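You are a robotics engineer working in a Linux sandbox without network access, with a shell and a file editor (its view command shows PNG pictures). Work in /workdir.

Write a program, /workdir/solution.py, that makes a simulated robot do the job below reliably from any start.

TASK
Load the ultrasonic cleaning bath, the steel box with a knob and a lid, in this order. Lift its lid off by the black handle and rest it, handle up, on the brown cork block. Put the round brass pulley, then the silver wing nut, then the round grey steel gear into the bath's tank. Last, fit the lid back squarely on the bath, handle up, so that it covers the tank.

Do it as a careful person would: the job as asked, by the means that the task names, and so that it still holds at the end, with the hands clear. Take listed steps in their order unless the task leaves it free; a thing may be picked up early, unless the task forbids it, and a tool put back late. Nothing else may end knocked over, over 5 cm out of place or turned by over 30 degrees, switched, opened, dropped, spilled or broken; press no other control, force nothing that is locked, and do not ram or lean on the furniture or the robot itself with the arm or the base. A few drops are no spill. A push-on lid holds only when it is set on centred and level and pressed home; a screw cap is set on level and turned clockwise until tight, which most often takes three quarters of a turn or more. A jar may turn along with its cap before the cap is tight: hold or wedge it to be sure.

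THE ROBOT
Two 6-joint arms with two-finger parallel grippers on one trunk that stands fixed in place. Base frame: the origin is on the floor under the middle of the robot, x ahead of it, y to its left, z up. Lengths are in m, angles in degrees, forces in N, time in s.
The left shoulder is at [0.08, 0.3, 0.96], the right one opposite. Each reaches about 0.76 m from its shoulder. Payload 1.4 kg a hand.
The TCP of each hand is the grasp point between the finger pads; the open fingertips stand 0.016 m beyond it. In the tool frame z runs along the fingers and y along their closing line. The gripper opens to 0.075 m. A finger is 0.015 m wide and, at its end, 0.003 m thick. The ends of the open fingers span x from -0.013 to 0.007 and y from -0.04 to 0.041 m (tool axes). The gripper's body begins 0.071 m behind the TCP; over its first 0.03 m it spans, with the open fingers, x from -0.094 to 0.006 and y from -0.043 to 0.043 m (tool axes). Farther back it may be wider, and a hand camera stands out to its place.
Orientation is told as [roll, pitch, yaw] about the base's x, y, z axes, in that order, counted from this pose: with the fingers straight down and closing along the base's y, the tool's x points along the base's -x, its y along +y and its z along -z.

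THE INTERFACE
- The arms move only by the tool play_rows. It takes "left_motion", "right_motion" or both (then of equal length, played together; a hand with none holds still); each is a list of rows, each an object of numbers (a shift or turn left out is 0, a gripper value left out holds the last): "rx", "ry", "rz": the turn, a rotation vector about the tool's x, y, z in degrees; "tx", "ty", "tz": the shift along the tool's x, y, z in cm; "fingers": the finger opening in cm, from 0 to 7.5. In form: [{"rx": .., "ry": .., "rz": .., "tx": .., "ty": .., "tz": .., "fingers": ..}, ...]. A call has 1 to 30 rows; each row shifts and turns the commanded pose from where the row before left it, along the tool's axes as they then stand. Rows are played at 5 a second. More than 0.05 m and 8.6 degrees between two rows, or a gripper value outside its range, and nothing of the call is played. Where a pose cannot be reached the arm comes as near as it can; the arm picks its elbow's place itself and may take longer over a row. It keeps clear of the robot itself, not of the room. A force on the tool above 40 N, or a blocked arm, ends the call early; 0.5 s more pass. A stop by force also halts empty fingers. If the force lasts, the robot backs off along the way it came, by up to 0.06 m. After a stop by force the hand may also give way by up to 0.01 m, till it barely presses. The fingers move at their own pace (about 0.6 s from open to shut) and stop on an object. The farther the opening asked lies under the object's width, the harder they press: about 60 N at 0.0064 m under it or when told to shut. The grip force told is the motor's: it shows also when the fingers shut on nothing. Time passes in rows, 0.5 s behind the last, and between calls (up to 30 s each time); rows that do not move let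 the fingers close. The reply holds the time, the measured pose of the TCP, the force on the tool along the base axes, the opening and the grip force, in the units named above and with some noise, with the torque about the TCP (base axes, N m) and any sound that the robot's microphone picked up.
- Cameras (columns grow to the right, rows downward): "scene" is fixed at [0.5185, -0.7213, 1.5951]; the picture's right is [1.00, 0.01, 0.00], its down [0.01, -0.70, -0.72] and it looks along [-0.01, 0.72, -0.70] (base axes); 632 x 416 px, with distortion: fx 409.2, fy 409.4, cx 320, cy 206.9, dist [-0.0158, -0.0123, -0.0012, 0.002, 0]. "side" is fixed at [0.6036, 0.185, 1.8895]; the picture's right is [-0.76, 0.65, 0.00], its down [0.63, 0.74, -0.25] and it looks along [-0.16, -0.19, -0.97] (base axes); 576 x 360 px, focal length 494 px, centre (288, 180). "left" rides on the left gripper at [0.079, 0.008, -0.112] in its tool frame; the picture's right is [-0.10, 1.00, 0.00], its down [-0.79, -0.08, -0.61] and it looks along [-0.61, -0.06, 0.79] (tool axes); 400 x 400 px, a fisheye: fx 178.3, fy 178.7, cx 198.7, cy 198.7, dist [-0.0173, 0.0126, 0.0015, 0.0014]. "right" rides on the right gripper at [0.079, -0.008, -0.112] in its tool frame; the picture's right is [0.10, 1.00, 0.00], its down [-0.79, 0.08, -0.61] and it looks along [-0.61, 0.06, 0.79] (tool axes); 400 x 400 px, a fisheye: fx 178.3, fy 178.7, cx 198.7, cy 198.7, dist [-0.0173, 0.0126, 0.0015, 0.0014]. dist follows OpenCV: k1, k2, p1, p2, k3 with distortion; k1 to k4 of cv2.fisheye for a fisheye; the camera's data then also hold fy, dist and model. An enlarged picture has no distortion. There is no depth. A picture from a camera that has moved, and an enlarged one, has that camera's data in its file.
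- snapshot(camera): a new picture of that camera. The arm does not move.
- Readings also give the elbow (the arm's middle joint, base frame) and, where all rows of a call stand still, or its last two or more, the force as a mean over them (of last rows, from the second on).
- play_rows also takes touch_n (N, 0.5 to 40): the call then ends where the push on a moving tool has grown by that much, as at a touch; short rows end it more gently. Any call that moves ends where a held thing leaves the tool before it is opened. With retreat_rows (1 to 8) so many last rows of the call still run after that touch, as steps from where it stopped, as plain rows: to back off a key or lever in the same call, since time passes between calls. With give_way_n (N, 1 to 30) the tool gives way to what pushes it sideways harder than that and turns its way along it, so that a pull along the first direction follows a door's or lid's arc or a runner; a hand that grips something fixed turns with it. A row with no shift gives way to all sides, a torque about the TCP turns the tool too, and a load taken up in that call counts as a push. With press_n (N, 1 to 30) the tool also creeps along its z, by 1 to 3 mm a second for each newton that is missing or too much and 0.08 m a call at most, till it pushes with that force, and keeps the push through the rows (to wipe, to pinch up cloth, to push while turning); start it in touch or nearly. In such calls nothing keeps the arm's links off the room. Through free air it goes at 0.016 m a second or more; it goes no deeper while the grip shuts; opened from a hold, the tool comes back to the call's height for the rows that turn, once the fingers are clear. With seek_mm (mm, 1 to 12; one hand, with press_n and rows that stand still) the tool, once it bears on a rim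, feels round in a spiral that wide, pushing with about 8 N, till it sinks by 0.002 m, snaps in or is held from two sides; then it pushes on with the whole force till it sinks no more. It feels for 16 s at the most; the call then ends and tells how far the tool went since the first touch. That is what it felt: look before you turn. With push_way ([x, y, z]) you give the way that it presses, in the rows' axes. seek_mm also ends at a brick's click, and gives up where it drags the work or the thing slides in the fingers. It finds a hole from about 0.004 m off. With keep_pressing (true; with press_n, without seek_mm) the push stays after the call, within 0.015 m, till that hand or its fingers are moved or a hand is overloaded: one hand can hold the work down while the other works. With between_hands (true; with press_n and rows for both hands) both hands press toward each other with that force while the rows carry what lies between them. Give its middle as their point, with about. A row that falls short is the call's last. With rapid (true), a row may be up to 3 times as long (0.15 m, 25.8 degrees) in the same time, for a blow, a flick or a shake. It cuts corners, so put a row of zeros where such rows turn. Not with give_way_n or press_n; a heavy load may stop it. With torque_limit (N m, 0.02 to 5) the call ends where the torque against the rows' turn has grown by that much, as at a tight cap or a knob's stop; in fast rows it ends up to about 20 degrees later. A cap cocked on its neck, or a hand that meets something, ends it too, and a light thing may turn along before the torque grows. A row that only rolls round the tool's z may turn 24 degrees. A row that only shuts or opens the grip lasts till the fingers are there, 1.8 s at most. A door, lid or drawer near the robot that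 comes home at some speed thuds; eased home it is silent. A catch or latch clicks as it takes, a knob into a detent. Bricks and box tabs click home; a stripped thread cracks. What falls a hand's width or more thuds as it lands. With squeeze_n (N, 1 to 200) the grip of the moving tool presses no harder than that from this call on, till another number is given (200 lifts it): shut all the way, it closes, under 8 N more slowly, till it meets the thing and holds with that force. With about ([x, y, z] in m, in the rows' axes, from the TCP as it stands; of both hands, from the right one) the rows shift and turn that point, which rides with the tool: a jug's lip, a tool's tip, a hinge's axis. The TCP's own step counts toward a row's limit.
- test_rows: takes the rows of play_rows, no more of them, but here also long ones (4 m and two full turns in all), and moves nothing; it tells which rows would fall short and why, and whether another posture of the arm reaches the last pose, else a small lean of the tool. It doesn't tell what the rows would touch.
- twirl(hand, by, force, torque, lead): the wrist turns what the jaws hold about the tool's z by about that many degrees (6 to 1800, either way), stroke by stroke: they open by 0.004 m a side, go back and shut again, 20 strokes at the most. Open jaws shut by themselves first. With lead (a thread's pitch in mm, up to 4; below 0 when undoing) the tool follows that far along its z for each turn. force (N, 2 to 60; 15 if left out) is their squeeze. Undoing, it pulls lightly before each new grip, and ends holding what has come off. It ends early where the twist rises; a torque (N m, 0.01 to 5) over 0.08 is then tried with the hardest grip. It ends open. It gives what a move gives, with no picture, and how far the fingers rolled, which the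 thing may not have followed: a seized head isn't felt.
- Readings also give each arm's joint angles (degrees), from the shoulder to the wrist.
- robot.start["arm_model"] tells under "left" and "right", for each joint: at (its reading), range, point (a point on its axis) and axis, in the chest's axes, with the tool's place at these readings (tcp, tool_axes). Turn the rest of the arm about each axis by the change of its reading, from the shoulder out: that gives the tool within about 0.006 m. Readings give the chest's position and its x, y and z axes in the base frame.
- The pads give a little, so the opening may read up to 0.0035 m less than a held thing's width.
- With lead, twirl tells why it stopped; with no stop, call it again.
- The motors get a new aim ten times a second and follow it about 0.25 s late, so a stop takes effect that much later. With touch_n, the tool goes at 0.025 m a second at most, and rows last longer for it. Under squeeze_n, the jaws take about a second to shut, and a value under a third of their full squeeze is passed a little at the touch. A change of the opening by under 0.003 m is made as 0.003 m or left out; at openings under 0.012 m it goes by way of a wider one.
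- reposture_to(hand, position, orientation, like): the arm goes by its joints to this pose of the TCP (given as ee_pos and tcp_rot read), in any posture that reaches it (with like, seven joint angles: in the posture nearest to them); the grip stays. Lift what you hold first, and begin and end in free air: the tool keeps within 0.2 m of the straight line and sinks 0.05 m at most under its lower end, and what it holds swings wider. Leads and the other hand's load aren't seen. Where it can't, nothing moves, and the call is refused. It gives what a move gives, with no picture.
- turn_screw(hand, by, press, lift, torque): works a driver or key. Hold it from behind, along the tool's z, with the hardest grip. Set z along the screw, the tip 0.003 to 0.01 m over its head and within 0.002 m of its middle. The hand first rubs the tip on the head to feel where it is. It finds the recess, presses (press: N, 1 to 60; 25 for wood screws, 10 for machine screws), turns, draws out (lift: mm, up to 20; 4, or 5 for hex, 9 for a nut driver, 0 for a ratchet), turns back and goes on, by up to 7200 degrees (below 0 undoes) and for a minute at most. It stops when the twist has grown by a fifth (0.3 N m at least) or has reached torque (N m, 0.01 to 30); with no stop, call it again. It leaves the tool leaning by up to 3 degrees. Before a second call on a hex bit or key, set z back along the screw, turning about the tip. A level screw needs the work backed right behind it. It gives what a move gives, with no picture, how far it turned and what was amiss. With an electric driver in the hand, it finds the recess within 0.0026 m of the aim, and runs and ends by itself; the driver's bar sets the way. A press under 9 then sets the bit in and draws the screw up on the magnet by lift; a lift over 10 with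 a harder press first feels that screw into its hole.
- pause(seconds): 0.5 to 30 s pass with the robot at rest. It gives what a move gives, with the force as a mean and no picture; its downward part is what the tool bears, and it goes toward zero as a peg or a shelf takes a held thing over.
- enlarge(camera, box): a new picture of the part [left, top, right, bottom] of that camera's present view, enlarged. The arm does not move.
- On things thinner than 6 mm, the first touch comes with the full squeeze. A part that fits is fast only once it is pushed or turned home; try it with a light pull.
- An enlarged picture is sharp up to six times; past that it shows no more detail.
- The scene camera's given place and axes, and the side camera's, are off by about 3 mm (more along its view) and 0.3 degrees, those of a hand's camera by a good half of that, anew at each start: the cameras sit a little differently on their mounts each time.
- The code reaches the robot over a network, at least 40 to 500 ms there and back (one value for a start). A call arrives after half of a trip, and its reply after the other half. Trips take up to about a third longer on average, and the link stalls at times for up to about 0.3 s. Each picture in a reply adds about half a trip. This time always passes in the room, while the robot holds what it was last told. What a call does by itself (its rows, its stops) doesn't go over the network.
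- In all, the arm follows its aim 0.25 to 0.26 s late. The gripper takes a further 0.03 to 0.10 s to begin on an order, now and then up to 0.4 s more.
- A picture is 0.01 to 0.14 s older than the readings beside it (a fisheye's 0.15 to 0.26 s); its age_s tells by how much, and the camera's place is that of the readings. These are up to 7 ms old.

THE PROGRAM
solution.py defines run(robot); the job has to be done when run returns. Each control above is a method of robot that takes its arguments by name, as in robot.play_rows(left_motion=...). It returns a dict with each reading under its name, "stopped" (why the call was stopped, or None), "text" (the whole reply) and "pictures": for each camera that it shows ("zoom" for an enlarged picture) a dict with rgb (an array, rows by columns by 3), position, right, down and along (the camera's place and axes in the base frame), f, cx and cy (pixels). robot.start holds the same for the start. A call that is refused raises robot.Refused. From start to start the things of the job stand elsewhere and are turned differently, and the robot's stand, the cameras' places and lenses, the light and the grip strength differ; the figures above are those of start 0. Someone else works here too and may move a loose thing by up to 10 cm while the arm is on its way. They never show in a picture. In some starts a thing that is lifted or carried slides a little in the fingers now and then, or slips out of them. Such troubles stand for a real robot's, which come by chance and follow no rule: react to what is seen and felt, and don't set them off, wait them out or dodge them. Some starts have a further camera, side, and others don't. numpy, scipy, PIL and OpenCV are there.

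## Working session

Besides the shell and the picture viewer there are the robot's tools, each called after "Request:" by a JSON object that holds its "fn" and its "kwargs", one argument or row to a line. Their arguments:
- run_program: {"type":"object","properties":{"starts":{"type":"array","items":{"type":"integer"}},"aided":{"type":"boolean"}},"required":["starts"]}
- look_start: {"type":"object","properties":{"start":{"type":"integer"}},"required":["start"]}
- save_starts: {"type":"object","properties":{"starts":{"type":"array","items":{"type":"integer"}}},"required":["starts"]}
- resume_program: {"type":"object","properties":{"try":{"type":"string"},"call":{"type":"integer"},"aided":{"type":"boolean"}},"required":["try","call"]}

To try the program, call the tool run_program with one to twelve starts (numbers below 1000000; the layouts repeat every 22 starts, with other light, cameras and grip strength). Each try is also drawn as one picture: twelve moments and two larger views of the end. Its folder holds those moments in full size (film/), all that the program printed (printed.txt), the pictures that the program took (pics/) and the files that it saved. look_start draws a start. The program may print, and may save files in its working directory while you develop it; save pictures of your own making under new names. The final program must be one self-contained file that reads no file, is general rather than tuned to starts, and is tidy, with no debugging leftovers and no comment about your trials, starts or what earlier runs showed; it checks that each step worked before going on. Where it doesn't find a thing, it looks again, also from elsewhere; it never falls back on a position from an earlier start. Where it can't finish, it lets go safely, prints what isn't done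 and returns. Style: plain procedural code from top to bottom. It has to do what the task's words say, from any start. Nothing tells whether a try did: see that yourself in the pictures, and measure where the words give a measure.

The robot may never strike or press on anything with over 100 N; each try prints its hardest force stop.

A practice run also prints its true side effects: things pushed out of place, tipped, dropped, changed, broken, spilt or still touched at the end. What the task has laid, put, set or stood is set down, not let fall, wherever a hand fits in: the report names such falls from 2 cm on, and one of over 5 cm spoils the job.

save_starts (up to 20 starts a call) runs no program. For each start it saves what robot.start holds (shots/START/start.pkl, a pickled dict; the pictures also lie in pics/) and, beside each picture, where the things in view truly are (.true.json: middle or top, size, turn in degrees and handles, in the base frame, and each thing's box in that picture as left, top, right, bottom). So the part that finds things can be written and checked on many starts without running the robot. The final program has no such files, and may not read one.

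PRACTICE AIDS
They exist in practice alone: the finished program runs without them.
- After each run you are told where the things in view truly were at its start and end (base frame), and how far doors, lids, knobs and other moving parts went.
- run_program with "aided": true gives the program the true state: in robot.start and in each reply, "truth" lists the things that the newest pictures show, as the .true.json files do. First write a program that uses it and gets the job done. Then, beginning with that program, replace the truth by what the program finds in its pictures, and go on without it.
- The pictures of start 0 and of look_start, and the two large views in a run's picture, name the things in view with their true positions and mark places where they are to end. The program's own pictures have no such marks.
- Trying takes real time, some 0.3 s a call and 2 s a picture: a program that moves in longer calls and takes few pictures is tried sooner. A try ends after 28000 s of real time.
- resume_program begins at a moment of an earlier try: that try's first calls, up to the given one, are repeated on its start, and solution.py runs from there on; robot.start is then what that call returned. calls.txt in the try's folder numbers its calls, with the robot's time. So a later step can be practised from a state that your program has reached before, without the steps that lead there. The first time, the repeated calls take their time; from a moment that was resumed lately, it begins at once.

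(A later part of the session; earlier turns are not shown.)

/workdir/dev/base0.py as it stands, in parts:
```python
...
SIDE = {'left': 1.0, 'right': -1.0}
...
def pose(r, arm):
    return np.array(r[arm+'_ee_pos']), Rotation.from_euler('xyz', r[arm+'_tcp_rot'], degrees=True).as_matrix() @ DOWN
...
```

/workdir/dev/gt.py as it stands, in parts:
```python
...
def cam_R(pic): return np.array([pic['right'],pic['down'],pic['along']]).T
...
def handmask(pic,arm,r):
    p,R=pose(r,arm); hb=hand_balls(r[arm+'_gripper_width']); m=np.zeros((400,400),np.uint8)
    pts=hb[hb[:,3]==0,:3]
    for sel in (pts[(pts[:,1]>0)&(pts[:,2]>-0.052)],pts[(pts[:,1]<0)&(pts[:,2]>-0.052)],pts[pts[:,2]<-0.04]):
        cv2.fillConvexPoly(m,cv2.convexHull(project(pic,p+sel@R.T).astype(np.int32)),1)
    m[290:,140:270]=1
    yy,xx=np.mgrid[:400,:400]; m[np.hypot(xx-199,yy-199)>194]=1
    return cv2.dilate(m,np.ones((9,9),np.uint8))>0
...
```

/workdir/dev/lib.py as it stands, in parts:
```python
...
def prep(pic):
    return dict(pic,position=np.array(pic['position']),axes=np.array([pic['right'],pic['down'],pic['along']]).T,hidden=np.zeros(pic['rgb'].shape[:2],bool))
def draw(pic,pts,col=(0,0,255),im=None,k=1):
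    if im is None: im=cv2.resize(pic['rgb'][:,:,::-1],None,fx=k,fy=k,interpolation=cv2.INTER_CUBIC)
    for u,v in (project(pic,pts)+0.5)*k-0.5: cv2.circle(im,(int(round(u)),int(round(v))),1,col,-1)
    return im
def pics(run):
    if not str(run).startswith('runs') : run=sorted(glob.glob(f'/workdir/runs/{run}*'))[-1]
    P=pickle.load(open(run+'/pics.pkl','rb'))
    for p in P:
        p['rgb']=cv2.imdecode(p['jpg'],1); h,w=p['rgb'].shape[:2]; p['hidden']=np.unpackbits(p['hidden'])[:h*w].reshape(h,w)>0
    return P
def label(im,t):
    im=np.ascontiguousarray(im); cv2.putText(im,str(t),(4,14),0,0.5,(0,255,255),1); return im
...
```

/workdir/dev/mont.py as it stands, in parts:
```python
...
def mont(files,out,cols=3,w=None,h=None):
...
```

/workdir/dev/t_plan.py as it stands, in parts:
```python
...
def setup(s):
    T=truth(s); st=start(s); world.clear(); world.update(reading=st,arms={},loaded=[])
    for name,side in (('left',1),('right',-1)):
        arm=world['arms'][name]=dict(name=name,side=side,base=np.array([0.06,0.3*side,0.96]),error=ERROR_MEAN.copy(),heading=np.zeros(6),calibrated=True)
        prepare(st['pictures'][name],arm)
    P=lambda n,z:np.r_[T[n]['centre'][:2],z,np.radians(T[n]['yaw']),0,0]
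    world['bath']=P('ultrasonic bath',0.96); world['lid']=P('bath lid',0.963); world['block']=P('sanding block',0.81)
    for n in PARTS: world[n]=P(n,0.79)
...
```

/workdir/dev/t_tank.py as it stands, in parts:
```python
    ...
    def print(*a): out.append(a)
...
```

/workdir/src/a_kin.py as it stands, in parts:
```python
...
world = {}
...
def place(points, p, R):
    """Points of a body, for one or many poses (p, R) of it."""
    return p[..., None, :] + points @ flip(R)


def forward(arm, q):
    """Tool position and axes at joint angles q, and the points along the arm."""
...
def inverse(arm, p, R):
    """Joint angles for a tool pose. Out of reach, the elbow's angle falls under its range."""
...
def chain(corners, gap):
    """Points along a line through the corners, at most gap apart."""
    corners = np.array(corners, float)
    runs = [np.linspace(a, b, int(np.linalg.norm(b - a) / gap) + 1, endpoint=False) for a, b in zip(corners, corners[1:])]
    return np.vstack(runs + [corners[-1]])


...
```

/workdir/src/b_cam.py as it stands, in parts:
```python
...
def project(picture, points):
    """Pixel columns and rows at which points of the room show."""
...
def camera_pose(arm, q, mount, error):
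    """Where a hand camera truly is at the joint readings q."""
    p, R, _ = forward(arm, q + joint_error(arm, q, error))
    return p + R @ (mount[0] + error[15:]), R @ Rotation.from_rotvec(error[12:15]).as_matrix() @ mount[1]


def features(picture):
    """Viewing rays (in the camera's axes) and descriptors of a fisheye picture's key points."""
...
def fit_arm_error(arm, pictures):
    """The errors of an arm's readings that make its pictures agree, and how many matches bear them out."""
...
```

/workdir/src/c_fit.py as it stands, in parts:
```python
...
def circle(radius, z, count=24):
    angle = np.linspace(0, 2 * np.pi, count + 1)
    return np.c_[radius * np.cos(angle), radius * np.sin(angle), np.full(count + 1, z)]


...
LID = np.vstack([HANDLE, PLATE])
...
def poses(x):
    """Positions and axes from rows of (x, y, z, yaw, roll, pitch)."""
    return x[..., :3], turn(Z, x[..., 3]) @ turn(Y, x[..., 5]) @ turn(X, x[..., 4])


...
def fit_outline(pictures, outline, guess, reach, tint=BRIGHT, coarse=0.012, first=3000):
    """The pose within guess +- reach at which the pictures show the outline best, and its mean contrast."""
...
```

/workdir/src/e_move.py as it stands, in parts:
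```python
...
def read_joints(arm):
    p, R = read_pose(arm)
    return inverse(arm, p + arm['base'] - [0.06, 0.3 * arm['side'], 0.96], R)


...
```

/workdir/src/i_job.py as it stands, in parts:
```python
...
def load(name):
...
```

View /workdir/dev/o.jpg

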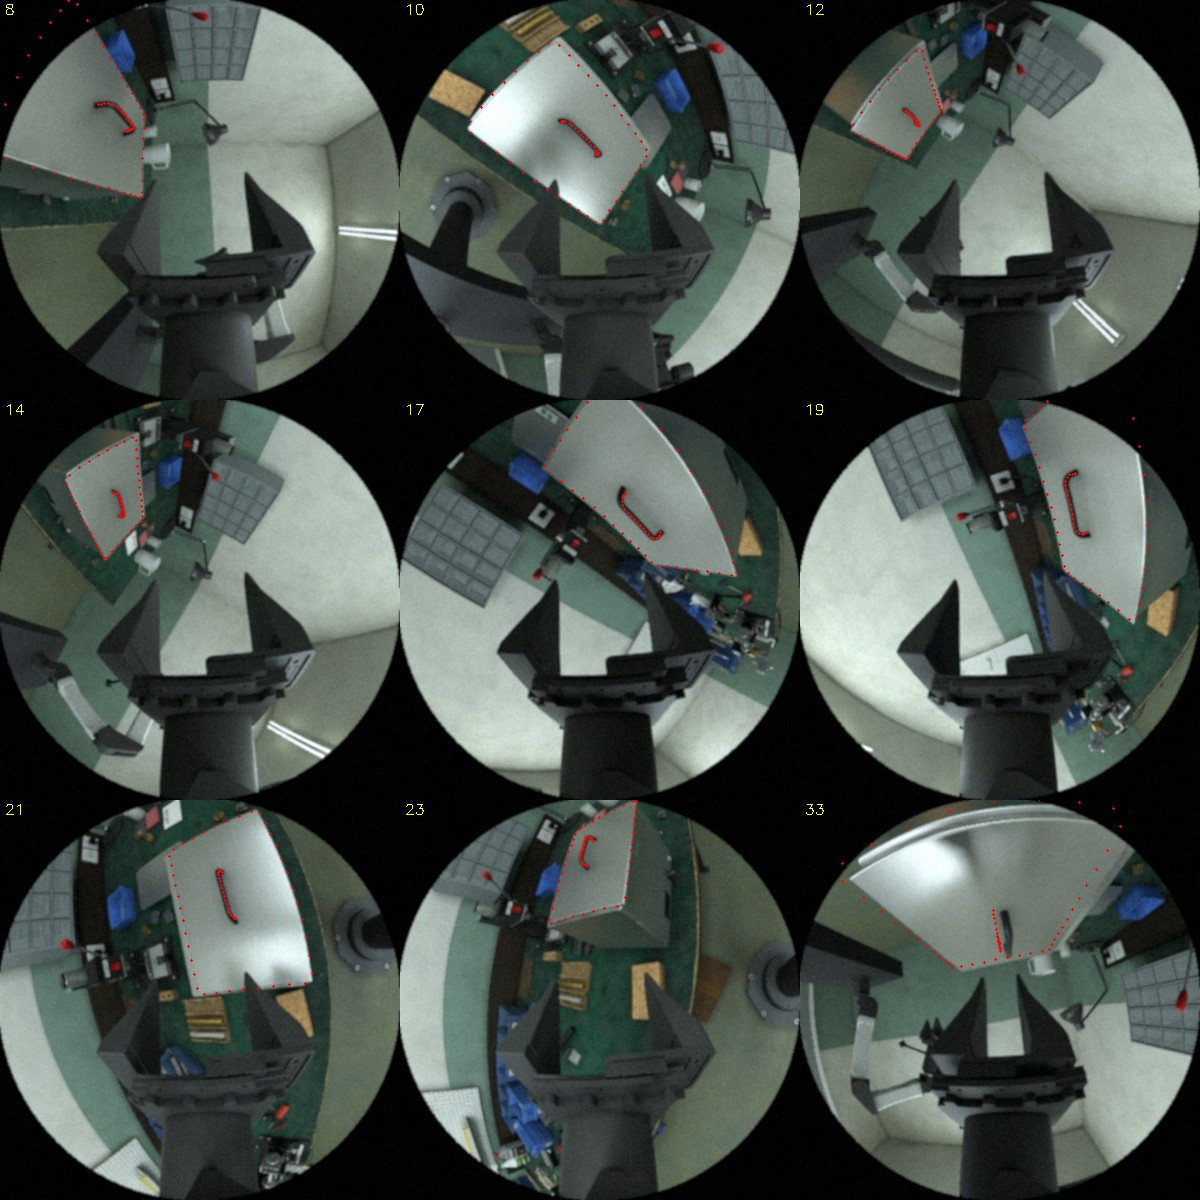

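```bash
cd /workdir && cat > /tmp/a.py <<'E'
exec(open('/workdir/dev/t_plan.py').read().split("if __name__")[0])
np.set_printoptions(precision=3)
for s in list(range(12))+[25,47]:
    setup(s); st=world['reading']; a=world['arms']['left']
    print(s,st['chest position'],np.degrees(read_joints(a))-np.array(st['left_joint angles'])[[0,1,3,4,5,6]], a['mount'][0]*1000)
E
python3 /tmp/a.py; cat dev/t_cal.py; cat runs/007_start3/printed.txt | head; ls runs/007_start3 runs/008_start0
```

```text
0 [-0.0001, 0.0002, 0.9599] [ 0.018  0.049 -0.084  0.032 -0.     0.018] [  79.276    7.854 -112.736]
1 [0.0001, -0.0001, 0.9599] [-0.062 -0.05  -0.014 -0.037 -0.    -0.062] [  79.       7.588 -112.85 ]
2 [0.0, -0.0, 0.96] [-0.004 -0.009 -0.055 -0.032  0.001 -0.104] [  78.891    7.687 -113.119]
3 [0.0, -0.0001, 0.9599] [-0.005  0.017 -0.044  0.125 -0.002 -0.005] [  79.111    8.09  -112.675]
4 [0.0001, -0.0001, 0.9599] [-0.053 -0.038 -0.05   0.086 -0.     0.047] [  78.951    7.639 -112.662]
5 [-0.0, 0.0, 0.9601] [-0.014 -0.003  0.04  -0.039  0.002 -0.014] [  78.93     7.78  -112.749]
6 [0.0001, 0.0002, 0.96] [-0.026  0.05  -0.009 -0.042 -0.001  0.074] [  78.984    7.762 -113.237]
7 [-0.0001, 0.0001, 0.9601] [ 0.002  0.045 -0.032  0.027 -0.03   0.004] [  79.356    8.087 -112.771]
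8 [-0.0001, 0.0001, 0.9601] [ 0.01   0.063  0.005  0.061 -0.056  0.008] [  79.176    7.66  -113.088]
9 [-0.0, 0.0001, 0.9599] [ 0.06  -0.047 -0.049 -0.002 -0.001  0.06 ] [  79.118    7.871 -112.881]
10 [0.0001, -0.0, 0.9599] [-0.06  -0.01  -0.032  0.041 -0.001 -0.06 ] [  78.941    7.677 -112.899]
11 [-0.0, 0.0001, 0.96] [ 0.012 -0.094  0.055 -0.064 -0.003 -0.088] [  78.417    7.583 -112.915]
25 [-0.0, -0.0001, 0.96] [-0.035 -0.076  0.078 -0.003 -0.002 -0.035] [  79.014    7.791 -112.815]
47 [-0.0001, 0.0003, 0.96] [ 0.045 -0.012 -0.015  0.026 -0.002 -0.055] [  78.904    7.619 -113.015]
import sys,pickle,time; sys.path.insert(0,'/workdir/dev')
import base0, gt
for f in ('a_kin','b_cam'): exec(open(f'/workdir/src/{f}.py').read())
np.set_printoptions(linewidth=200,suppress=True,precision=1)
for run in ('007_start1','007_start3','007_start4'):
  V=pickle.load(open(f'/workdir/dev/gt_{run}b.pkl','rb')); T,_=pickle.load(open(f'/workdir/runs/{run}/log.pkl','rb'))
  h=np.array(T['bath lid']['handles'][0])
  for name in ('left','right'):
    side=base0.SIDE[name]; arm=dict(side=side,base=np.array([0.06,0.3*side,0.96])); P=[];G=[];M=[]
    for a,x,s,pic,r,cmd in V:
        if a!=name: continue
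        p,R=base0.pose(r,a); pic=dict(pic,joints=inverse(arm,p,R),hidden=gt.handmask(pic,a,r)); A=gt.cam_R(pic)
        M.append((R.T@(pic['position']-p),R.T@A)); P.append(pic); G.append((pic['position']+x[3:],Rotation.from_rotvec(x[:3]).as_matrix()@A))
    arm['mount']=(np.mean([m[0] for m in M],0),Rotation.from_matrix([m[1] for m in M]).mean().as_matrix())
    q=np.array([p['joints'] for p in P]); Gp=np.array([g[0] for g in G]); GR=np.array([g[1] for g in G])
    qt=np.array([inverse(arm,np.array(p),base0.tool(az*side,t,0)) for p,az,t in (([0.55,0.0,0.88],-30,25),([0.55,0.3*side,0.79],0,20),([0.68,0.3*side,0.79],0,40),([0.4,0.2*side,0.79],-15,0))])
    ref=None
    for sel in (range(14),):
        t=time.time(); e,n=fit_arm_error(arm,[P[i] for i in sel]); t=time.time()-t
        cp,cR=camera_pose(arm,q,arm['mount'],e)
        seen=cp+np.einsum('nij,nj->ni',cR,np.einsum('nji,nj->ni',GR,h-Gp)); sh=h-seen[list(sel)].mean(0)
        tcp=forward(arm,qt+joint_error(arm,qt,e))[0]+sh
        if ref is None: ref=tcp; print(run,name,np.degrees(e[:15]),e[15:]*1000,'shift',sh*1000)
        print('   ',n,'%.1fs'%t,'handle scatter',np.sqrt(((seen+sh-h)**2).mean(0))*1000,'rot %.2f'%np.degrees(Rotation.from_matrix(cR@flip(GR)).magnitude().mean()),np.degrees(Rotation.from_matrix(cR@flip(GR)).as_rotvec()).mean(0)*10,np.degrees(Rotation.from_matrix(cR@flip(GR)).as_rotvec()).std(0)*10)
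view 17.4 [0.4577 0.1991 1.0273] lag [-0.1  2.3  0.9] [ 0.1 -0.6  0.5] [5.3, 20.4, 0.0, 72.5, 65.7, 61.8, -22.4] [-4.8, 0.8, -3.0] 0.0749 0.1
view 22.5 [0.4285 0.1527 1.0521] lag [ 1.3  0.8 -2.3] [ 0.3  0.6 -0.3] [11.2, 2.9, 0.0, 94.0, 45.4, 71.0, 26.5] [3.8, 0.9, 2.1] 0.0749 0.0
view 28.7 [0.3799 0.0575 1.0983] lag [-0.5 -0.   0.2] [-0.7 -0.   0.2] [45.1, 15.3, 0.0, 63.9, 70.6, 108.0, -5.8] [-2.5, 3.7, -4.2] 0.0749 0.0
view 34.6 [0.3709 0.0899 1.1513] lag [-1.2 -0.6 -2.9] [0.3 0.7 0.2] [31.0, -14.4, 0.0, 96.3, 45.7, 69.1, -74.6] [1.2, -1.8, 2.8] 0.0749 0.0
view 41.9 [0.4614 0.1277 1.1091] lag [-3.8  0.4 -1.5] [0.4 0.1 0. ] [10.0, 2.6, 0.0, 92.0, 31.6, 59.7, 24.9] [-4.4, 0.3, -3.0] 0.0749 0.0
view 47.9 [0.3943 0.05   1.1111] lag [-0.7 -0.6 -4. ] [ 0.2  0.4 -0. ] [47.4, 6.3, 0.0, 78.8, 64.0, 131.3, 98.5] [-0.5, 1.8, -2.0] 0.0749 0.0
view 52.8 [ 0.4512 -0.0617  1.1649] lag [-1.6 -0.2  4.2] [-0.5 -0.7  0.4] [42.2, 30.1, 0.0, 37.8, 66.0, 103.1, 87.8] [-4.7, 3.8, -5.3] 0.0749 0.1
view 58.3 [0.3577 0.0424 1.0704] lag [ 1.3 -0.2 -4. ] [0.8 0.4 0.3] [23.6, 5.1, 0.0, 92.0, 51.6, 58.9, 56.0] [3.4, -1.8, 2.5] 0.0749 0.0
view 64.1 [ 0.3596 -0.0164  1.1341] lag [-1.7  2.1 -0.5] [-0.6  0.2  0.3] [57.2, 20.6, 0.0, 52.7, 69.8, 123.1, 16.1] [0.7, 0.7, 0.3] 0.0749 0.0
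view 71.6 [0.3764 0.0814 1.1917] lag [ 0.6 -1.  -3.4] [0.4 0.5 0.3] [20.7, -5.9, 0.0, 81.1, 59.0, 42.8, -92.6] [1.1, -1.8, 1.1] 0.0749 0.0
runs/007_start3:
calls.txt
film
film.png
log.pkl
pics
printed.txt
solution.py

runs/008_start0:
calls.txt
film
film.png
log.pkl
pics
printed.txt
solution.py
```

```bash
cd /workdir && python3 dev/t_cal.py; cat dev/gt.py | head -70
```

```text
007_start1 left [-0.  -0.1  0.1 -0.9  2.2 -2.9  0.   1.2  1.2  1.1  5.8  0.  -0.2 -0.2  0.1] [ 2.3 -0.7  0.1] shift [-4.8 -8.2  4.5]
    3480 1.9s handle scatter [0.9 1.1 0.4] rot 0.95 [-1.  -6.8  6.4] [0.9 0.9 1.3]
007_start1 right [-0.   0.2  0.5  3.6  1.   0.5  0.   1.1  0.9  0.7  6.6  0.  -0.  -0.2  0. ] [ 2.5 -0.3 -1.4] shift [13.5  5.3  5.3]
    2210 1.8s handle scatter [1.5 1.3 1.1] rot 1.07 [-5.2 -7.2 -5.8] [1.1 1.1 1.1]
007_start3 left [ 0.  -0.3 -0.1  5.9 -0.7  3.1  0.   1.8  0.9  1.5  4.1  0.   0.   0.1 -0. ] [ 0.8 -0.3  0.2] shift [23.2  0.9 -4.8]
    2132 1.8s handle scatter [1.1 1.5 1.1] rot 1.11 [-7.8 -7.6  1.1] [1.9 1.6 1.8]
007_start3 right [-0.  -0.7  0.2  2.2  1.2  0.9  0.   1.7  1.5 -0.4  4.3  0.  -0.1 -0.   0. ] [ 0.5 -0.9 -0.7] shift [10.   6.2 -0.7]
    2924 1.9s handle scatter [2.  2.  1.5] rot 1.24 [ -2.2 -10.3  -6.3] [1.3 1.3 1.3]
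007_start4 left [ 0.   0.1  0.2 -0.3  1.  -0.2  0.   1.1  1.3 -0.   6.7  0.  -0.2 -0.3  0. ] [-1.9 -1.6 -1.1] shift [ 1.7 -5.8  5.5]
    1772 1.4s handle scatter [1.2 1.5 1.3] rot 0.42 [-0.2 -1.   3.8] [1.  1.4 1.8]
007_start4 right [-0.  -0.5 -0.2  2.4 -0.4  1.6  0.   1.7  1.7 -0.3  3.8  0.  -0.  -0.  -0. ] [-2.   1.5  0.4] shift [11.5 -2.9 -0.9]
    2433 1.5s handle scatter [0.6 0.9 0.6] rot 0.95 [ 3.4 -8.4  2.3] [0.9 0.9 1.1]
import sys; sys.path.insert(0,'/workdir/dev')
from base0 import *
from scipy.optimize import least_squares
from scipy.ndimage import map_coordinates
def outline(c,yaw,a,b,z,gap=0.008):
    R=rot(Z,np.radians(yaw)); P=[];N=[]
    for n,t,h,l in ((X,Y,a,b),(-X,Y,a,b),(Y,X,b,a),(-Y,X,b,a)):
        for s in np.arange(-l+gap/2,l,gap): P.append(R@(n*h+t*s)+[c[0],c[1],z]); N.append((R@t,R@n))
    N=np.array(N); return np.array(P),N[:,0],N[:,1]
def cam_R(pic): return np.array([pic['right'],pic['down'],pic['along']]).T
def proj_x(pic,P,x):
    # x: (...,6) rotation about camera (base axes), shift
    Rm=Rotation.from_rotvec(x[...,:3]).as_matrix()
    Q=(P-(pic['position']+x[...,None,3:]))@Rm+pic['position']
    return project(pic,Q)
def handmask(pic,arm,r):
    p,R=pose(r,arm); hb=hand_balls(r[arm+'_gripper_width']); m=np.zeros((400,400),np.uint8)
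    pts=hb[hb[:,3]==0,:3]
    for sel in (pts[(pts[:,1]>0)&(pts[:,2]>-0.052)],pts[(pts[:,1]<0)&(pts[:,2]>-0.052)],pts[pts[:,2]<-0.04]):
        cv2.fillConvexPoly(m,cv2.convexHull(project(pic,p+sel@R.T).astype(np.int32)),1)
    m[290:,140:270]=1
    yy,xx=np.mgrid[:400,:400]; m[np.hypot(xx-199,yy-199)>194]=1
    return cv2.dilate(m,np.ones((9,9),np.uint8))>0
def samp(im,uv):
    uv=uv.astype(np.float32); sh=uv.shape[:-1]; u=uv.reshape(-1,sh[-1],2)
    return cv2.remap(im,u[...,0],u[...,1],cv2.INTER_LINEAR,borderValue=0).reshape(sh+im.shape[2:])
def fit(pic,arm,r,T,x0=np.zeros(6),s0=1.0,seed=0):
    rng=np.random.default_rng(seed)
    l=T['bath lid']; k=T['sanding block']
    P,Tn,N=outline(l['centre'],l['yaw'],.131,.084,.963)
    Pb,Tb,Nb=outline(k['centre'],k['yaw'],.055,.031,.81)
    b=T['ultrasonic bath']; bb=(np.array(b['centre']),np.radians(b['yaw']),np.array([.135,.1,.09]))
    vis=np.array([box_gap(np.linspace(p,pic['position'],40),bb).min()>0 for p in Pb])
    far=((Pb-pic['position'])*Nb).sum(1)>0
    Pb=Pb.copy(); Pb[~far,2]=0.78
    H=np.array(l['centre'])*[1,1,0]+strip([(-.036,0,.964),(-.036,0,.978),(-.027,0,.9865),(.027,0,.9865),(.036,0,.978),(.036,0,.964)],False,0.005)@rot(Z,np.radians(l['yaw'])).T
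    P=np.vstack([P,Pb[vis]]);Tn=np.vstack([Tn,Tb[vis]]);N=np.vstack([N,Nb[vis]])
    g=np.log(pic['rgb'][...,0].astype(np.float32)+15); m=handmask(pic,arm,r)
    mean=x0.copy(); cov=np.diag(np.r_[[0.05]*3,[0.015]*3]**2)*s0**2; pri=np.r_[[0.07]*3,[0.02]*3]
    for sig,n in ((4,6000),(3,3000),(3,2000),(2,2000),(2,1000),(1.5,1000),(1,1000),(1,1000),(0.7,1000),(0.7,1000),(0.7,1000),(0.7,1000)):
        gb=cv2.GaussianBlur(g,(0,0),sig); G=np.dstack([cv2.Sobel(gb,-1,1,0)/8,cv2.Sobel(gb,-1,0,1)/8])*sig*2.5; G[m]=0
        D=(cv2.GaussianBlur(g,(0,0),sig*2+3)-cv2.GaussianBlur(g,(0,0),max(sig,1)))*sig; D[m]=0
        x=rng.multivariate_normal(mean,cov,n); x[0]=mean
        uv=proj_x(pic,P,x); t=proj_x(pic,P+Tn*0.002,x)-uv; t/=np.linalg.norm(t,axis=-1,keepdims=True)
        nn=np.stack([t[...,1],-t[...,0]],-1); o=proj_x(pic,P+N*0.002,mean[None])-proj_x(pic,P,mean[None]); nn*=np.sign((nn[:1]*o).sum(-1))[...,None]
        gg=samp(G,uv); e=-(gg*nn).sum(-1)-np.abs((gg*t).sum(-1))
        s=np.tanh(np.maximum(e,0)/0.8).sum(-1)+1.5*np.tanh(np.maximum(samp(D,proj_x(pic,H,x)),0)/0.8).sum(-1)-1.0*((x/pri)**2).sum(-1)
        top=x[np.argsort(-s)[:40]]; mean=top[:15].mean(0); cov=np.cov(top.T)*1.5+1e-10*np.eye(6)
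    return mean,s.max(),np.vstack([P,H])
if __name__=='__main__':
  from mont import mont
  for run in sys.argv[1:]:
    T,log=pickle.load(open(f'/workdir/runs/{run}/log.pkl','rb')); out=[]; ims=[]
    for e in log[2:]:
        arm,pic,r=e[:3]
        x,s,P=max((fit(pic,arm,r,T,seed=i) for i in range(2)),key=lambda a:a[1]); out.append((arm,x,s,pic,r,e[3]))
        im=pic['rgb'][:,:,::-1].copy()
        for u,v in proj_x(pic,P,x[None])[0]: im[int(np.clip(round(v),0,399)),int(np.clip(round(u),0,399))]=(0,0,255)
        ims.append(im[:300])
    pickle.dump(out,open(f'/workdir/dev/gt_{run}.pkl','wb')); mont(ims[::2][:12],f'/workdir/dev/o_{run}.jpg',4)
```

```bash
cd /workdir && cat > /tmp/a.py <<'E'
exec(open('/workdir/dev/t_plan.py').read().split("if __name__")[0])
P=pics('010'); ims=[]
for p in P:
  if p['call'] in (33,213,44,48,51,221,226,229) :
    lid=p['things']['lid']; t=p['truth']['bath lid']
    tl=np.r_[t['centre'][0]+0.003,t['centre'][1]-0.004,t['centre'][2]-0.013,np.radians(t['yaw']),0,0]
    s,sc=max((fit_outline([p],LID,tl,[0.03,0.03,0.02,0.1,0.1,0.1],first=20000) for _ in range(3)),key=lambda a:a[1])
    # camera error implied
    R=poses(s)[1]@poses(tl)[1].T
    cam=tl[:3]+R.T@(p['position']-s[:3])
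    print(p['call'],np.degrees(p['joints']),'lid',(s-tl)*[1000,1000,1000,57.3,57.3,57.3],round(sc,2),'cam shift',(cam-p['position'])*1000,'rot',Rotation.from_matrix(R.T).as_rotvec(degrees=True))
    im=draw(p,place(LID[:,:3],*poses(tl)),k=2); draw(p,place(LID[:,:3],*poses(s)),(0,255,0),im,k=2)
    ims.append(label(im[:520],p['call']))
mont(ims[:6],'/workdir/dev/o.jpg',2,800,520)
E
python3 /tmp/a.py
```

```text
33 [ 26.   47.2  30.4  64.4  50.1 -57.8] lid [ 9.3  4.6  9.2 -0.4  2.2  0.1] 0.28 cam shift [-7.5 -4.5 -9.1] rot [-0.1  2.2  0.4]
44 [ 27.9  52.2  30.   62.   50.6 -55.7] lid [11.1 29.6 -0.6  0.7 -1.1  0.9] 0.22 cam shift [-10.5 -29.1  -1.1] rot [-0.8 -1.1 -0.7]
48 [ 21.7  -0.1 105.   23.8 112.3  10.1] lid [-21.5   1.8 -14.2  -3.1   3.8   5.7] 0.22 cam shift [16.6 -6.1  1.3] rot [-3.6 -5.8  3.3]
51 [ 21.6  14.6 131.  -17.5 111.8  10. ] lid [-16.5   0.8 -18.8  -2.6   2.7   5.7] 0.18 cam shift [11.2 -4.9  4.9] rot [-2.6 -5.8  2.7]
213 [ 24.8   9.1 126.3  -5.6 114.8  10.8] lid [-0.  -1.   0.4 -0.4  0.6  0.7] 0.3 cam shift [-1.   0.6 -2.5] rot [-0.5 -0.7  0.4]
221 [ 22.3   3.9 100.7  24.1 113.3   8.5] lid [-13.7  -0.1 -18.6  -2.9   4.5   5.3] 0.22 cam shift [ 8.6 -3.   6.1] rot [-4.4 -5.3  3.2]
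226 [ 27.9  53.   28.6  62.7  52.  -56. ] lid [ 13.8   7.2 -15.   -3.3   2.2   5.7] 0.21 cam shift [-19.5  -1.1   1.3] rot [-5.7  2.4  3.4]
229 [ 28.   46.   42.9  50.3  52.4 -56.2] lid [  4.   10.8 -13.7  -2.4   1.1   5.7] 0.23 cam shift [-8.7 -5.6  0.1] rot [-5.7  1.2  2.5]
```

View /workdir/dev/o.jpg

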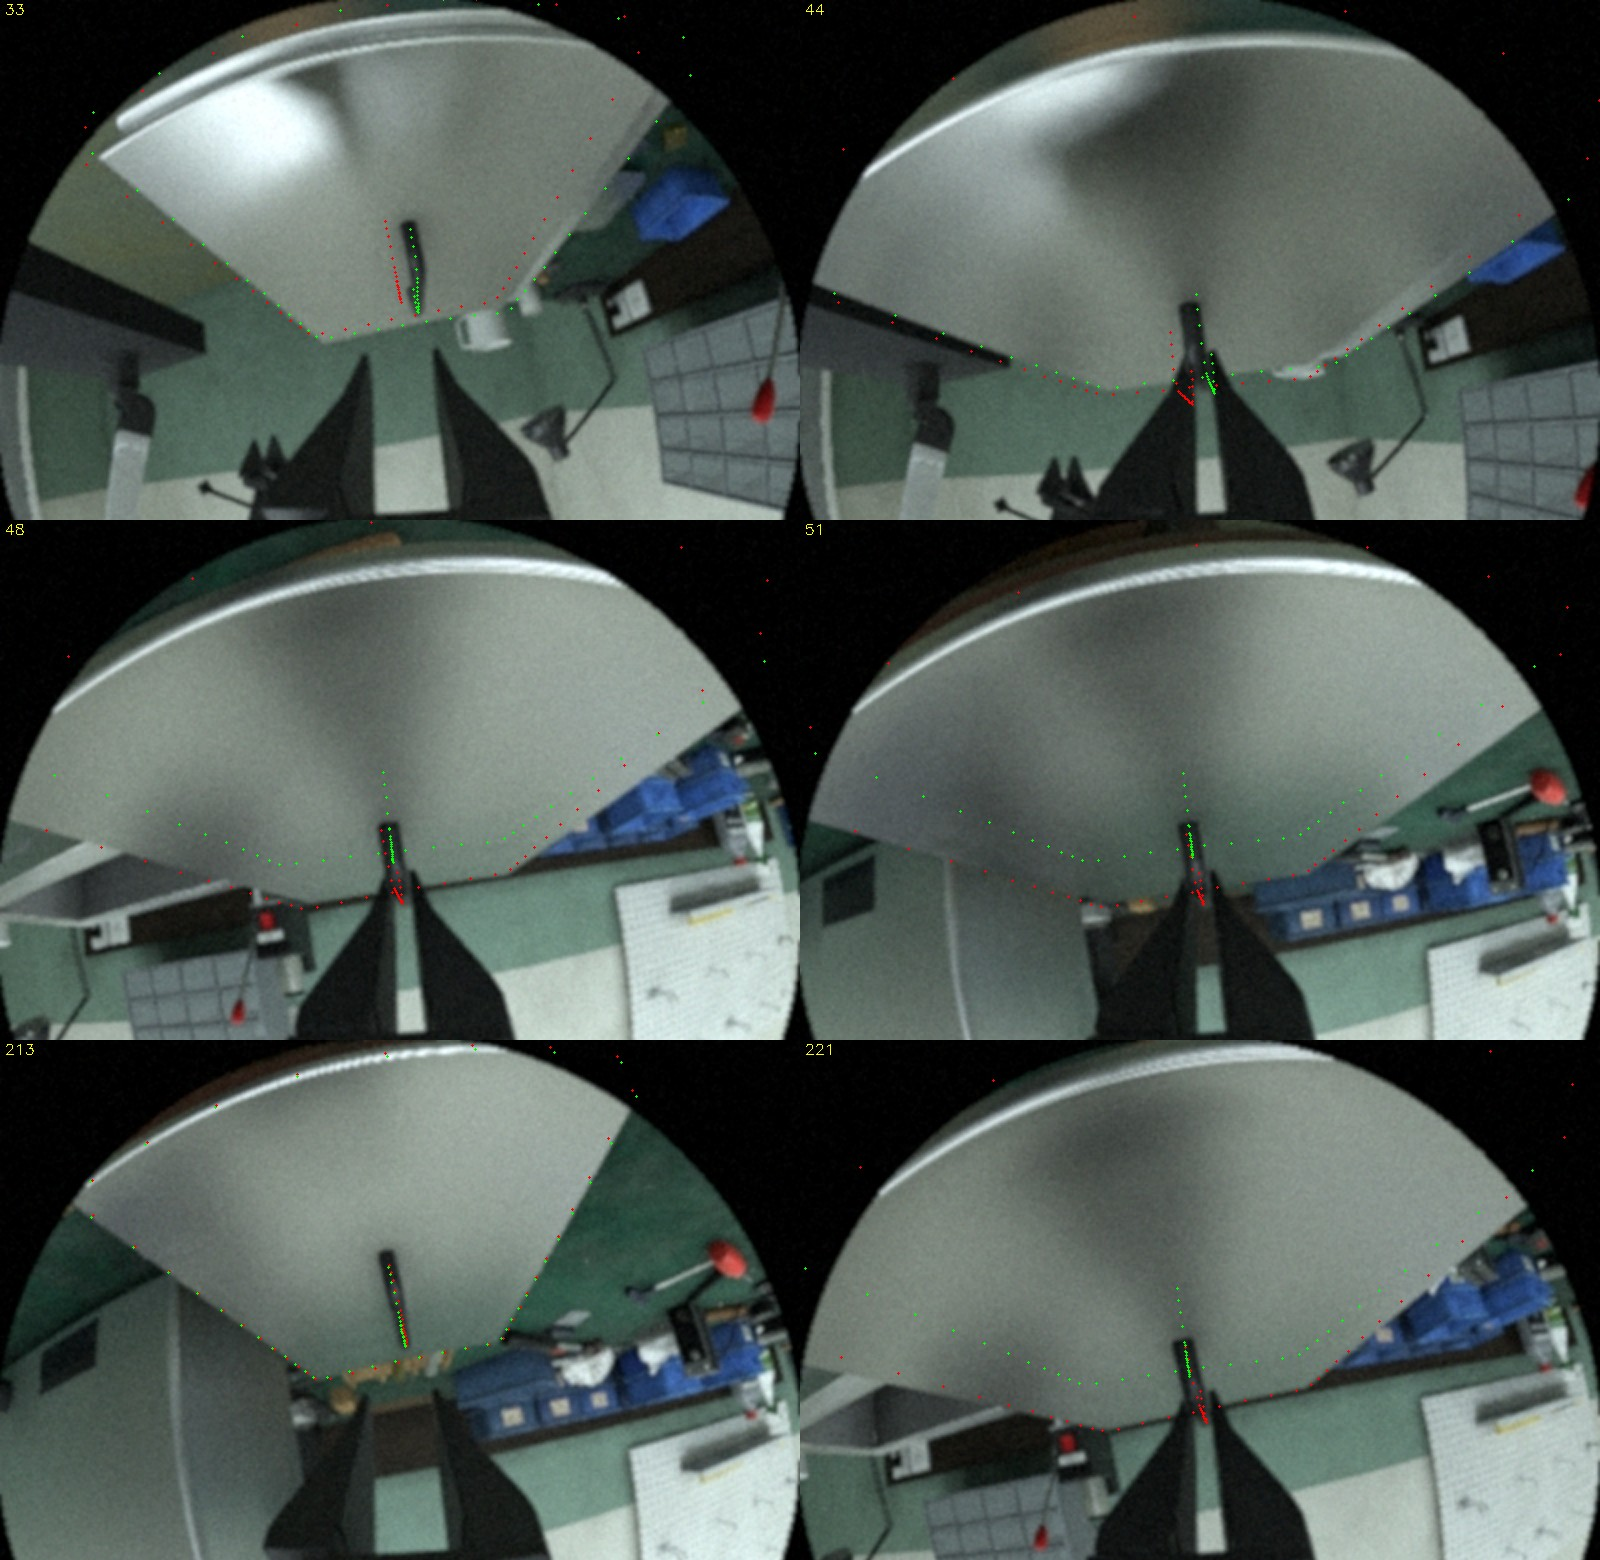

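```bash
cd /workdir && cat > /tmp/a.py <<'E'
exec(open('/workdir/dev/t_plan.py').read().split("if __name__")[0])
setup(3); a=world['arms']['left']
P=pics('010'); C=[p for p in P if p['camera']=='left' and p['call']<=23]; N=[p for p in P if p['call'] in (27,33,44,59,213,226,229,48,51)]
lid=C[0]['things']['lid']; print(lid*1000)
a['base']=np.array([0.06,0.3,0.96])
for S in (C,C+N):
    a['error'],m=fit_arm_error(a,S)
    for p in C+N: p['position'],p['axes']=camera_pose(a,p['joints'],a['mount'],a['error'])
    seen,score=fit_outline(C,LID,lid,[0.045,0.045,0.03,0.06,0,0])
    print(m,np.degrees(a['error'][:15]),a['error'][15:]*1000,(seen-lid)*1000,score)
    for p in C+N[1:2]:
        s,sc=fit_outline([p],LID,seen,[0.02,0.02,0,0.06,0,0]); print('  ',p['call'],(s-seen)[:2]*1000,round(sc,2),end='')
    print()
    # per picture rotation residual by epipolar
    found=[features(p) for p in C+N]; A=C+N
    from scipy.optimize import least_squares
    for k in range(len(A)):
        M=[]
        for j in range(len(C)):
            if j==k: continue
            g=np.sqrt(np.maximum(2-2*found[k][1]@found[j][1].T,1e-9)); nr,(f1,f2)=g.argmin(1),np.sort(g,1)[:,:2].T
            good=(g.argmin(0)[nr]==np.arange(len(nr)))&(f1<0.8*f2)
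            M+=[(*found[k][0][i],*(A[j]['axes']@found[j][0][nr[i]]),*A[j]['position']) for i in np.flatnonzero(good)]
        M=np.array(M)
        def res(x):
            aa=M[:,:3]@A[k]['axes'].T@Rotation.from_rotvec(x[:3]).as_matrix().T; bb=M[:,3:6]; line=M[:,6:]-A[k]['position']-x[3:]
            return np.r_[(np.cross(aa,bb)*line).sum(1)/np.linalg.norm([np.cross(line,aa),np.cross(line,bb)],axis=(0,2)),x[:3]*0.05,x[3:]*0.2]
        x=np.zeros(6)
        for sc in (0.03,0.015,0.008,0.004): x=least_squares(res,x,loss='cauchy',f_scale=sc).x
        print('   ',A[k]['call'],len(M),(abs(res(x)[:-6])<0.005).sum(),(abs(res(0*x)[:-6])<0.005).sum(),np.degrees(x[:3]),x[3:]*1000)
E
python3 /tmp/a.py
```

```text
[  542.9   -43.2   963.  -1571.2     0.      0. ]
538 [ 0.  -0.3  0.4  5.5 -0.5  2.8  0.   1.7  1.7  2.   4.3  0.  -0.   0.2  0. ] [ 0.6 -1.3 -1.1] [-27.4   2.9  -0.3   4.1   0.    0. ] 0.33882485534042805
   8 [-0.6 -2.3] 0.28   10 [-0.2  0.4] 0.37   12 [-0.8  9.6] 0.33   14 [-1.7  3.8] 0.34   17 [ 0.5 -0.8] 0.38   19 [0.8 1.9] 0.36   21 [0.3 1.7] 0.35   23 [-0.6 -0.9] 0.34   33 [  9.1 -10.9] 0.23
    8 208 107 100 [ 0.   0.2 -0.1] [2.8 2.9 1.9]
    10 321 183 192 [-0.6 -0.3 -0.4] [ 2.   6.4 -7.3]
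    12 230 100 95 [-0.1  0.5 -0.1] [3.  5.8 2.3]
    14 328 196 191 [-0.2 -0.1 -0.1] [ 1.  -0.5 -3.4]
    17 255 131 120 [0.2 0.3 0.1] [-4.7 -4.1  6.2]
    19 225 127 117 [-0.  -0.3 -0.1] [ 1.6 -1.1 -4. ]
    21 244 134 146 [ 1.2 -0.4 -0. ] [-3.7 -7.9  1.9]
    23 207 107 107 [ 0.   0.  -0.1] [0.4 0.9 0.5]
    27 137 23 25 [-2.1  0.1 -1.7] [ 7.1 17.  22.7]
    33 238 119 94 [ 0.1 -0.1  0.3] [-8.3  3.5 -6.3]
    44 129 46 19 [ 2.2  2.4 -0.4] [-5.5 12.7 38.7]
    48 181 85 64 [-0.2 -1.5 -0.1] [ -0.6  -4.8 -15.3]
    51 68 12 7 [-8.6  5.8 11. ] [ 180.1 -117.7  160.2]
    59 185 69 84 [-1.3  2.9  0.2] [15.7  4.7 13.8]
    213 78 10 8 [-27.4  -5.9   3.5] [  8.9 -68.6 191.6]
    226 162 58 21 [-0.2  1.2 -0.2] [-12.3  15.6  36.4]
    229 160 66 53 [ 0.3  0.1 -2. ] [33.3 10.  -0.2]
1270 [-0.  -0.9  0.2  5.8 -0.3  2.9  0.   2.3  1.7  1.7  6.6  0.   0.1  0.2 -0. ] [ 1.5 -0.5 -1.8] [-27.7   4.4   2.6   4.8   0.    0. ] 0.33956239989715276
   8 [ 0.1 -1.8] 0.28   10 [0.2 0.6] 0.36   12 [-0.5 10.9] 0.34   14 [-1.7  4.6] 0.34   17 [-1.  -2.6] 0.38   19 [0.2 0.1] 0.35   21 [-0.1  1.2] 0.36   23 [-0.4 -1.3] 0.33   33 [ 9.5 -9.7] 0.23
    8 208 109 103 [ 0.2  0.  -0. ] [1.7 2.1 1.4]
    10 321 180 188 [-0.7 -0.  -0.4] [ 4.5  6.3 -7.7]
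    12 230 102 95 [-0.3  0.5 -0. ] [1.5 6.2 2.9]
    14 328 198 194 [-0.  -0.1 -0. ] [ 1.4 -3.2 -3. ]
    17 255 133 119 [0.3 0.3 0.3] [-3.5 -4.2  6.2]
    19 225 123 118 [ 0.1 -0.2 -0.1] [ 1.3 -0.7 -4.2]
    21 244 132 143 [ 1.1 -0.2 -0. ] [-2.3 -6.1  3. ]
    23 207 109 104 [ 0.   0.1 -0.2] [-0.5  2.5  1.3]
    27 137 24 23 [ 0.1 -0.1  0.1] [ 6.3  2.8 -7.2]
    33 238 110 111 [0.4 0.6 1.1] [-19.4  -2.    9.7]
    44 129 46 21 [ 2.   2.2 -0.3] [-6.1 12.9 38.6]
    48 181 82 78 [-0.3 -1.2  0.1] [  0.2  -4.2 -14.9]
    51 68 8 7 [-18.7  -7.    8.6] [317.9  12.   78.3]
    59 185 69 89 [-1.4  2.8  0.1] [16.5  6.8 12.7]
    213 78 13 7 [-48.1   7.7 -38.4] [-560.5 1135.8  478.7]
    226 162 58 15 [-0.4  1.2 -0.1] [-12.2  15.7  36.8]
    229 160 68 57 [ 0.1  0.1 -1.7] [27.7 12.5  1.6]
```

```bash
cd /workdir && cat > /tmp/a.py <<'E'
exec(open('/workdir/dev/t_plan.py').read().split("if __name__")[0])
ims=[]
for s in (1,3,4):
  setup(s); st=world['reading']
  for cam in ('scene','side'):
    p=prep(st['pictures'][cam]); k=4
    im=None
    for n in ('left','right'):
        a=world['arms'][n]; q=read_joints(a); t,R,links=forward(a,q)
        pts=np.vstack([circle(0.035,0,16)+a['base']-[0,0,0.067],chain([a['base']-[0,0,0.067],*links[:3],t],0.02)])
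        im=draw(p,pts,im=im,k=k)
    u,v=(project(p,np.array([[0.2,0.3,1.02]]))[0]*k).astype(int)
    im=np.pad(im,((400,400),(400,400),(0,0)))
    ims.append(label(im[v+400-330:v+400+330,u+400-400:u+400+400],f'{s} {cam}'))
mont(ims,'/workdir/dev/o.jpg',2,600,495)
E
python3 /tmp/a.py
```

```text
(no output)
```

View /workdir/dev/o.jpg

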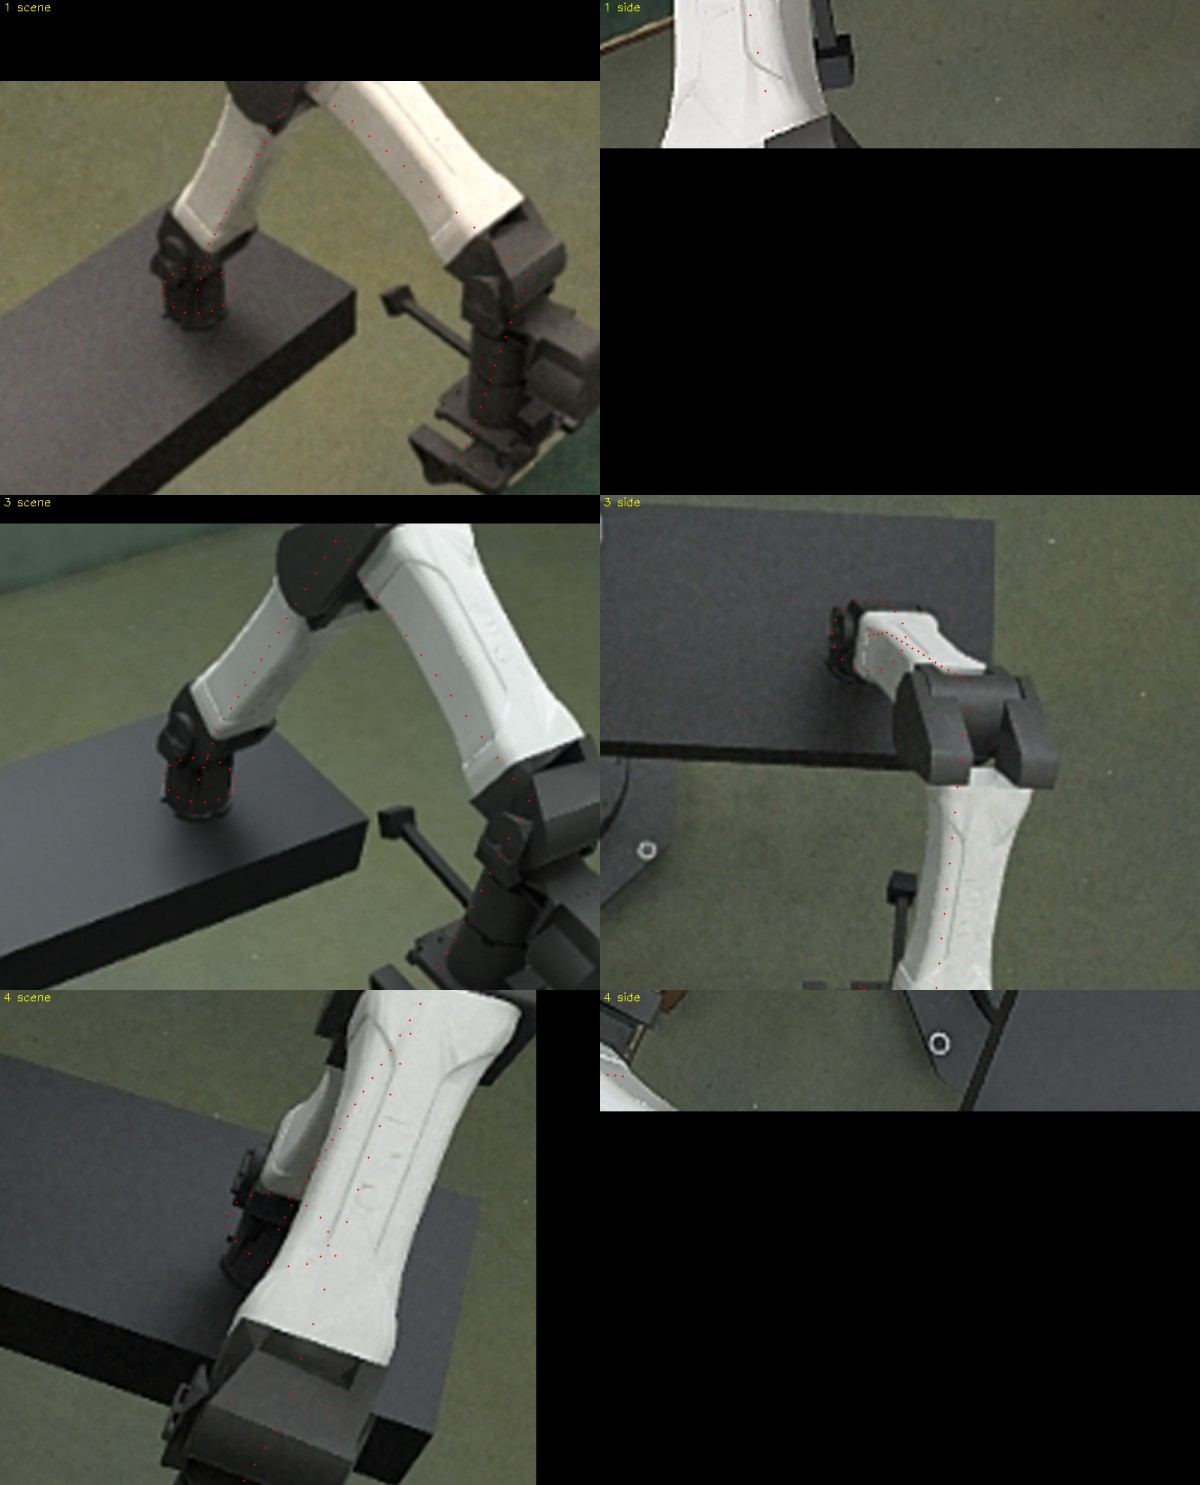

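```bash
cd /workdir && cat > /tmp/a.py <<'E'
exec(open('/workdir/dev/t_plan.py').read().split("if __name__")[0])
D=[]
for s in range(30):
  setup(s); st=world['reading']
  for n in ('left','right'):
    a=world['arms'][n]; q=read_joints(a); t,R,links=forward(a,q); D.append(np.array(st[n+'_elbow'])-links[1])
print(np.std(D,0)*1000,np.mean(D,0)*1000)
# ground-truth camera poses from the earlier probe runs: residuals against reach
import base0, gt
for run in ('007_start1','007_start3','007_start4'):
  V=pickle.load(open(f'/workdir/dev/gt_{run}b.pkl','rb'))
  for name in ('left','right'):
    side=base0.SIDE[name]; arm=dict(side=side,base=np.array([0.06,0.3*side,0.96])); P=[];G=[];M=[]
    for a,x,s,pic,r,cmd in V:
        if a!=name: continue
        p,R=base0.pose(r,a); pic=dict(pic,joints=inverse(arm,p,R),hidden=gt.handmask(pic,a,r)); A=gt.cam_R(pic)
        M.append((R.T@(pic['position']-p),R.T@A)); P.append(pic); G.append((pic['position']+x[3:],Rotation.from_rotvec(x[:3]).as_matrix()@A))
    arm['mount']=(np.mean([m[0] for m in M],0),Rotation.from_matrix([m[1] for m in M]).mean().as_matrix())
    q=np.array([p['joints'] for p in P]); Gp=np.array([g[0] for g in G])
    e,n=fit_arm_error(arm,P); cp,cR=camera_pose(arm,q,arm['mount'],e); d=Gp-cp; sh=d.mean(0); d-=sh
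    L=forward(arm,q)[2]; rad=L[:,2]-L[:,0]; rad/=np.linalg.norm(rad,axis=1,keepdims=True); o=np.argsort(q[:,2])
    print(run,name,sh*1000); print('  elbow',np.degrees(q[o,2]).round()); print('  radial',(d*rad).sum(1)[o]*1000)
E
python3 /tmp/a.py
```

```text
[0.3 0.4 0.2] [ 0.  -0.1  0.1]
007_start1 left [-1.7 -5.5  7.7]
  elbow [ 48.  52.  62.  65.  75.  85.  94. 101. 103. 105. 106. 115. 118. 125.]
  radial [-1.3 -2.7 -0.7  0.5  0.8 -1.4  0.6 -0.1  0.5  1.  -1.   1.5  0.9  1.1]
007_start1 right [16.9  2.4  6. ]
  elbow [ 36.  51.  54.  56.  63.  64.  70.  80.  84.  85. 102. 102. 112. 116.]
  radial [-3.3 -0.4 -2.7  1.1 -1.  -0.4 -0.7  0.5 -1.1  1.   0.2  1.6  1.9  2.9]
007_start3 left [25.7 -1.1 -0.2]
  elbow [38. 53. 60. 60. 64. 72. 74. 78. 79. 81. 92. 92. 94. 96.]
  radial [-2.8  0.8 -1.8 -1.8  1.  -2.2 -0.9  1.9  0.9 -0.9  1.6  0.8  1.5  1.2]
007_start3 right [14.4  3.7  1.7]
  elbow [ 33.  44.  44.  49.  51.  60.  66.  84.  86.  89.  89.  90. 117. 121.]
  radial [-2.2 -1.  -1.8 -1.  -0.  -5.1  0.6  0.6 -0.2 -0.  -0.6  1.9  0.5  2.7]
007_start4 left [ 3.  -4.5  6. ]
  elbow [ 32.  41.  48.  50.  61.  73.  75.  76.  89. 102. 106. 108. 110. 129.]
  radial [-2.8  2.4  2.3 -2.   1.8  0.5  1.4  1.4 -0.4 -1.7  0.6 -0.3 -1.4  0.5]
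007_start4 right [13.2 -1.   2.8]
  elbow [ 36.  53.  60.  63.  73.  74.  84.  87.  92.  94.  97. 112. 116. 121.]
  radial [-0.2 -1.3  1.7  0.9 -0.8 -0.3  2.4 -0.5 -2.  -1.8  1.2  2.9 -0.   0.9]
```

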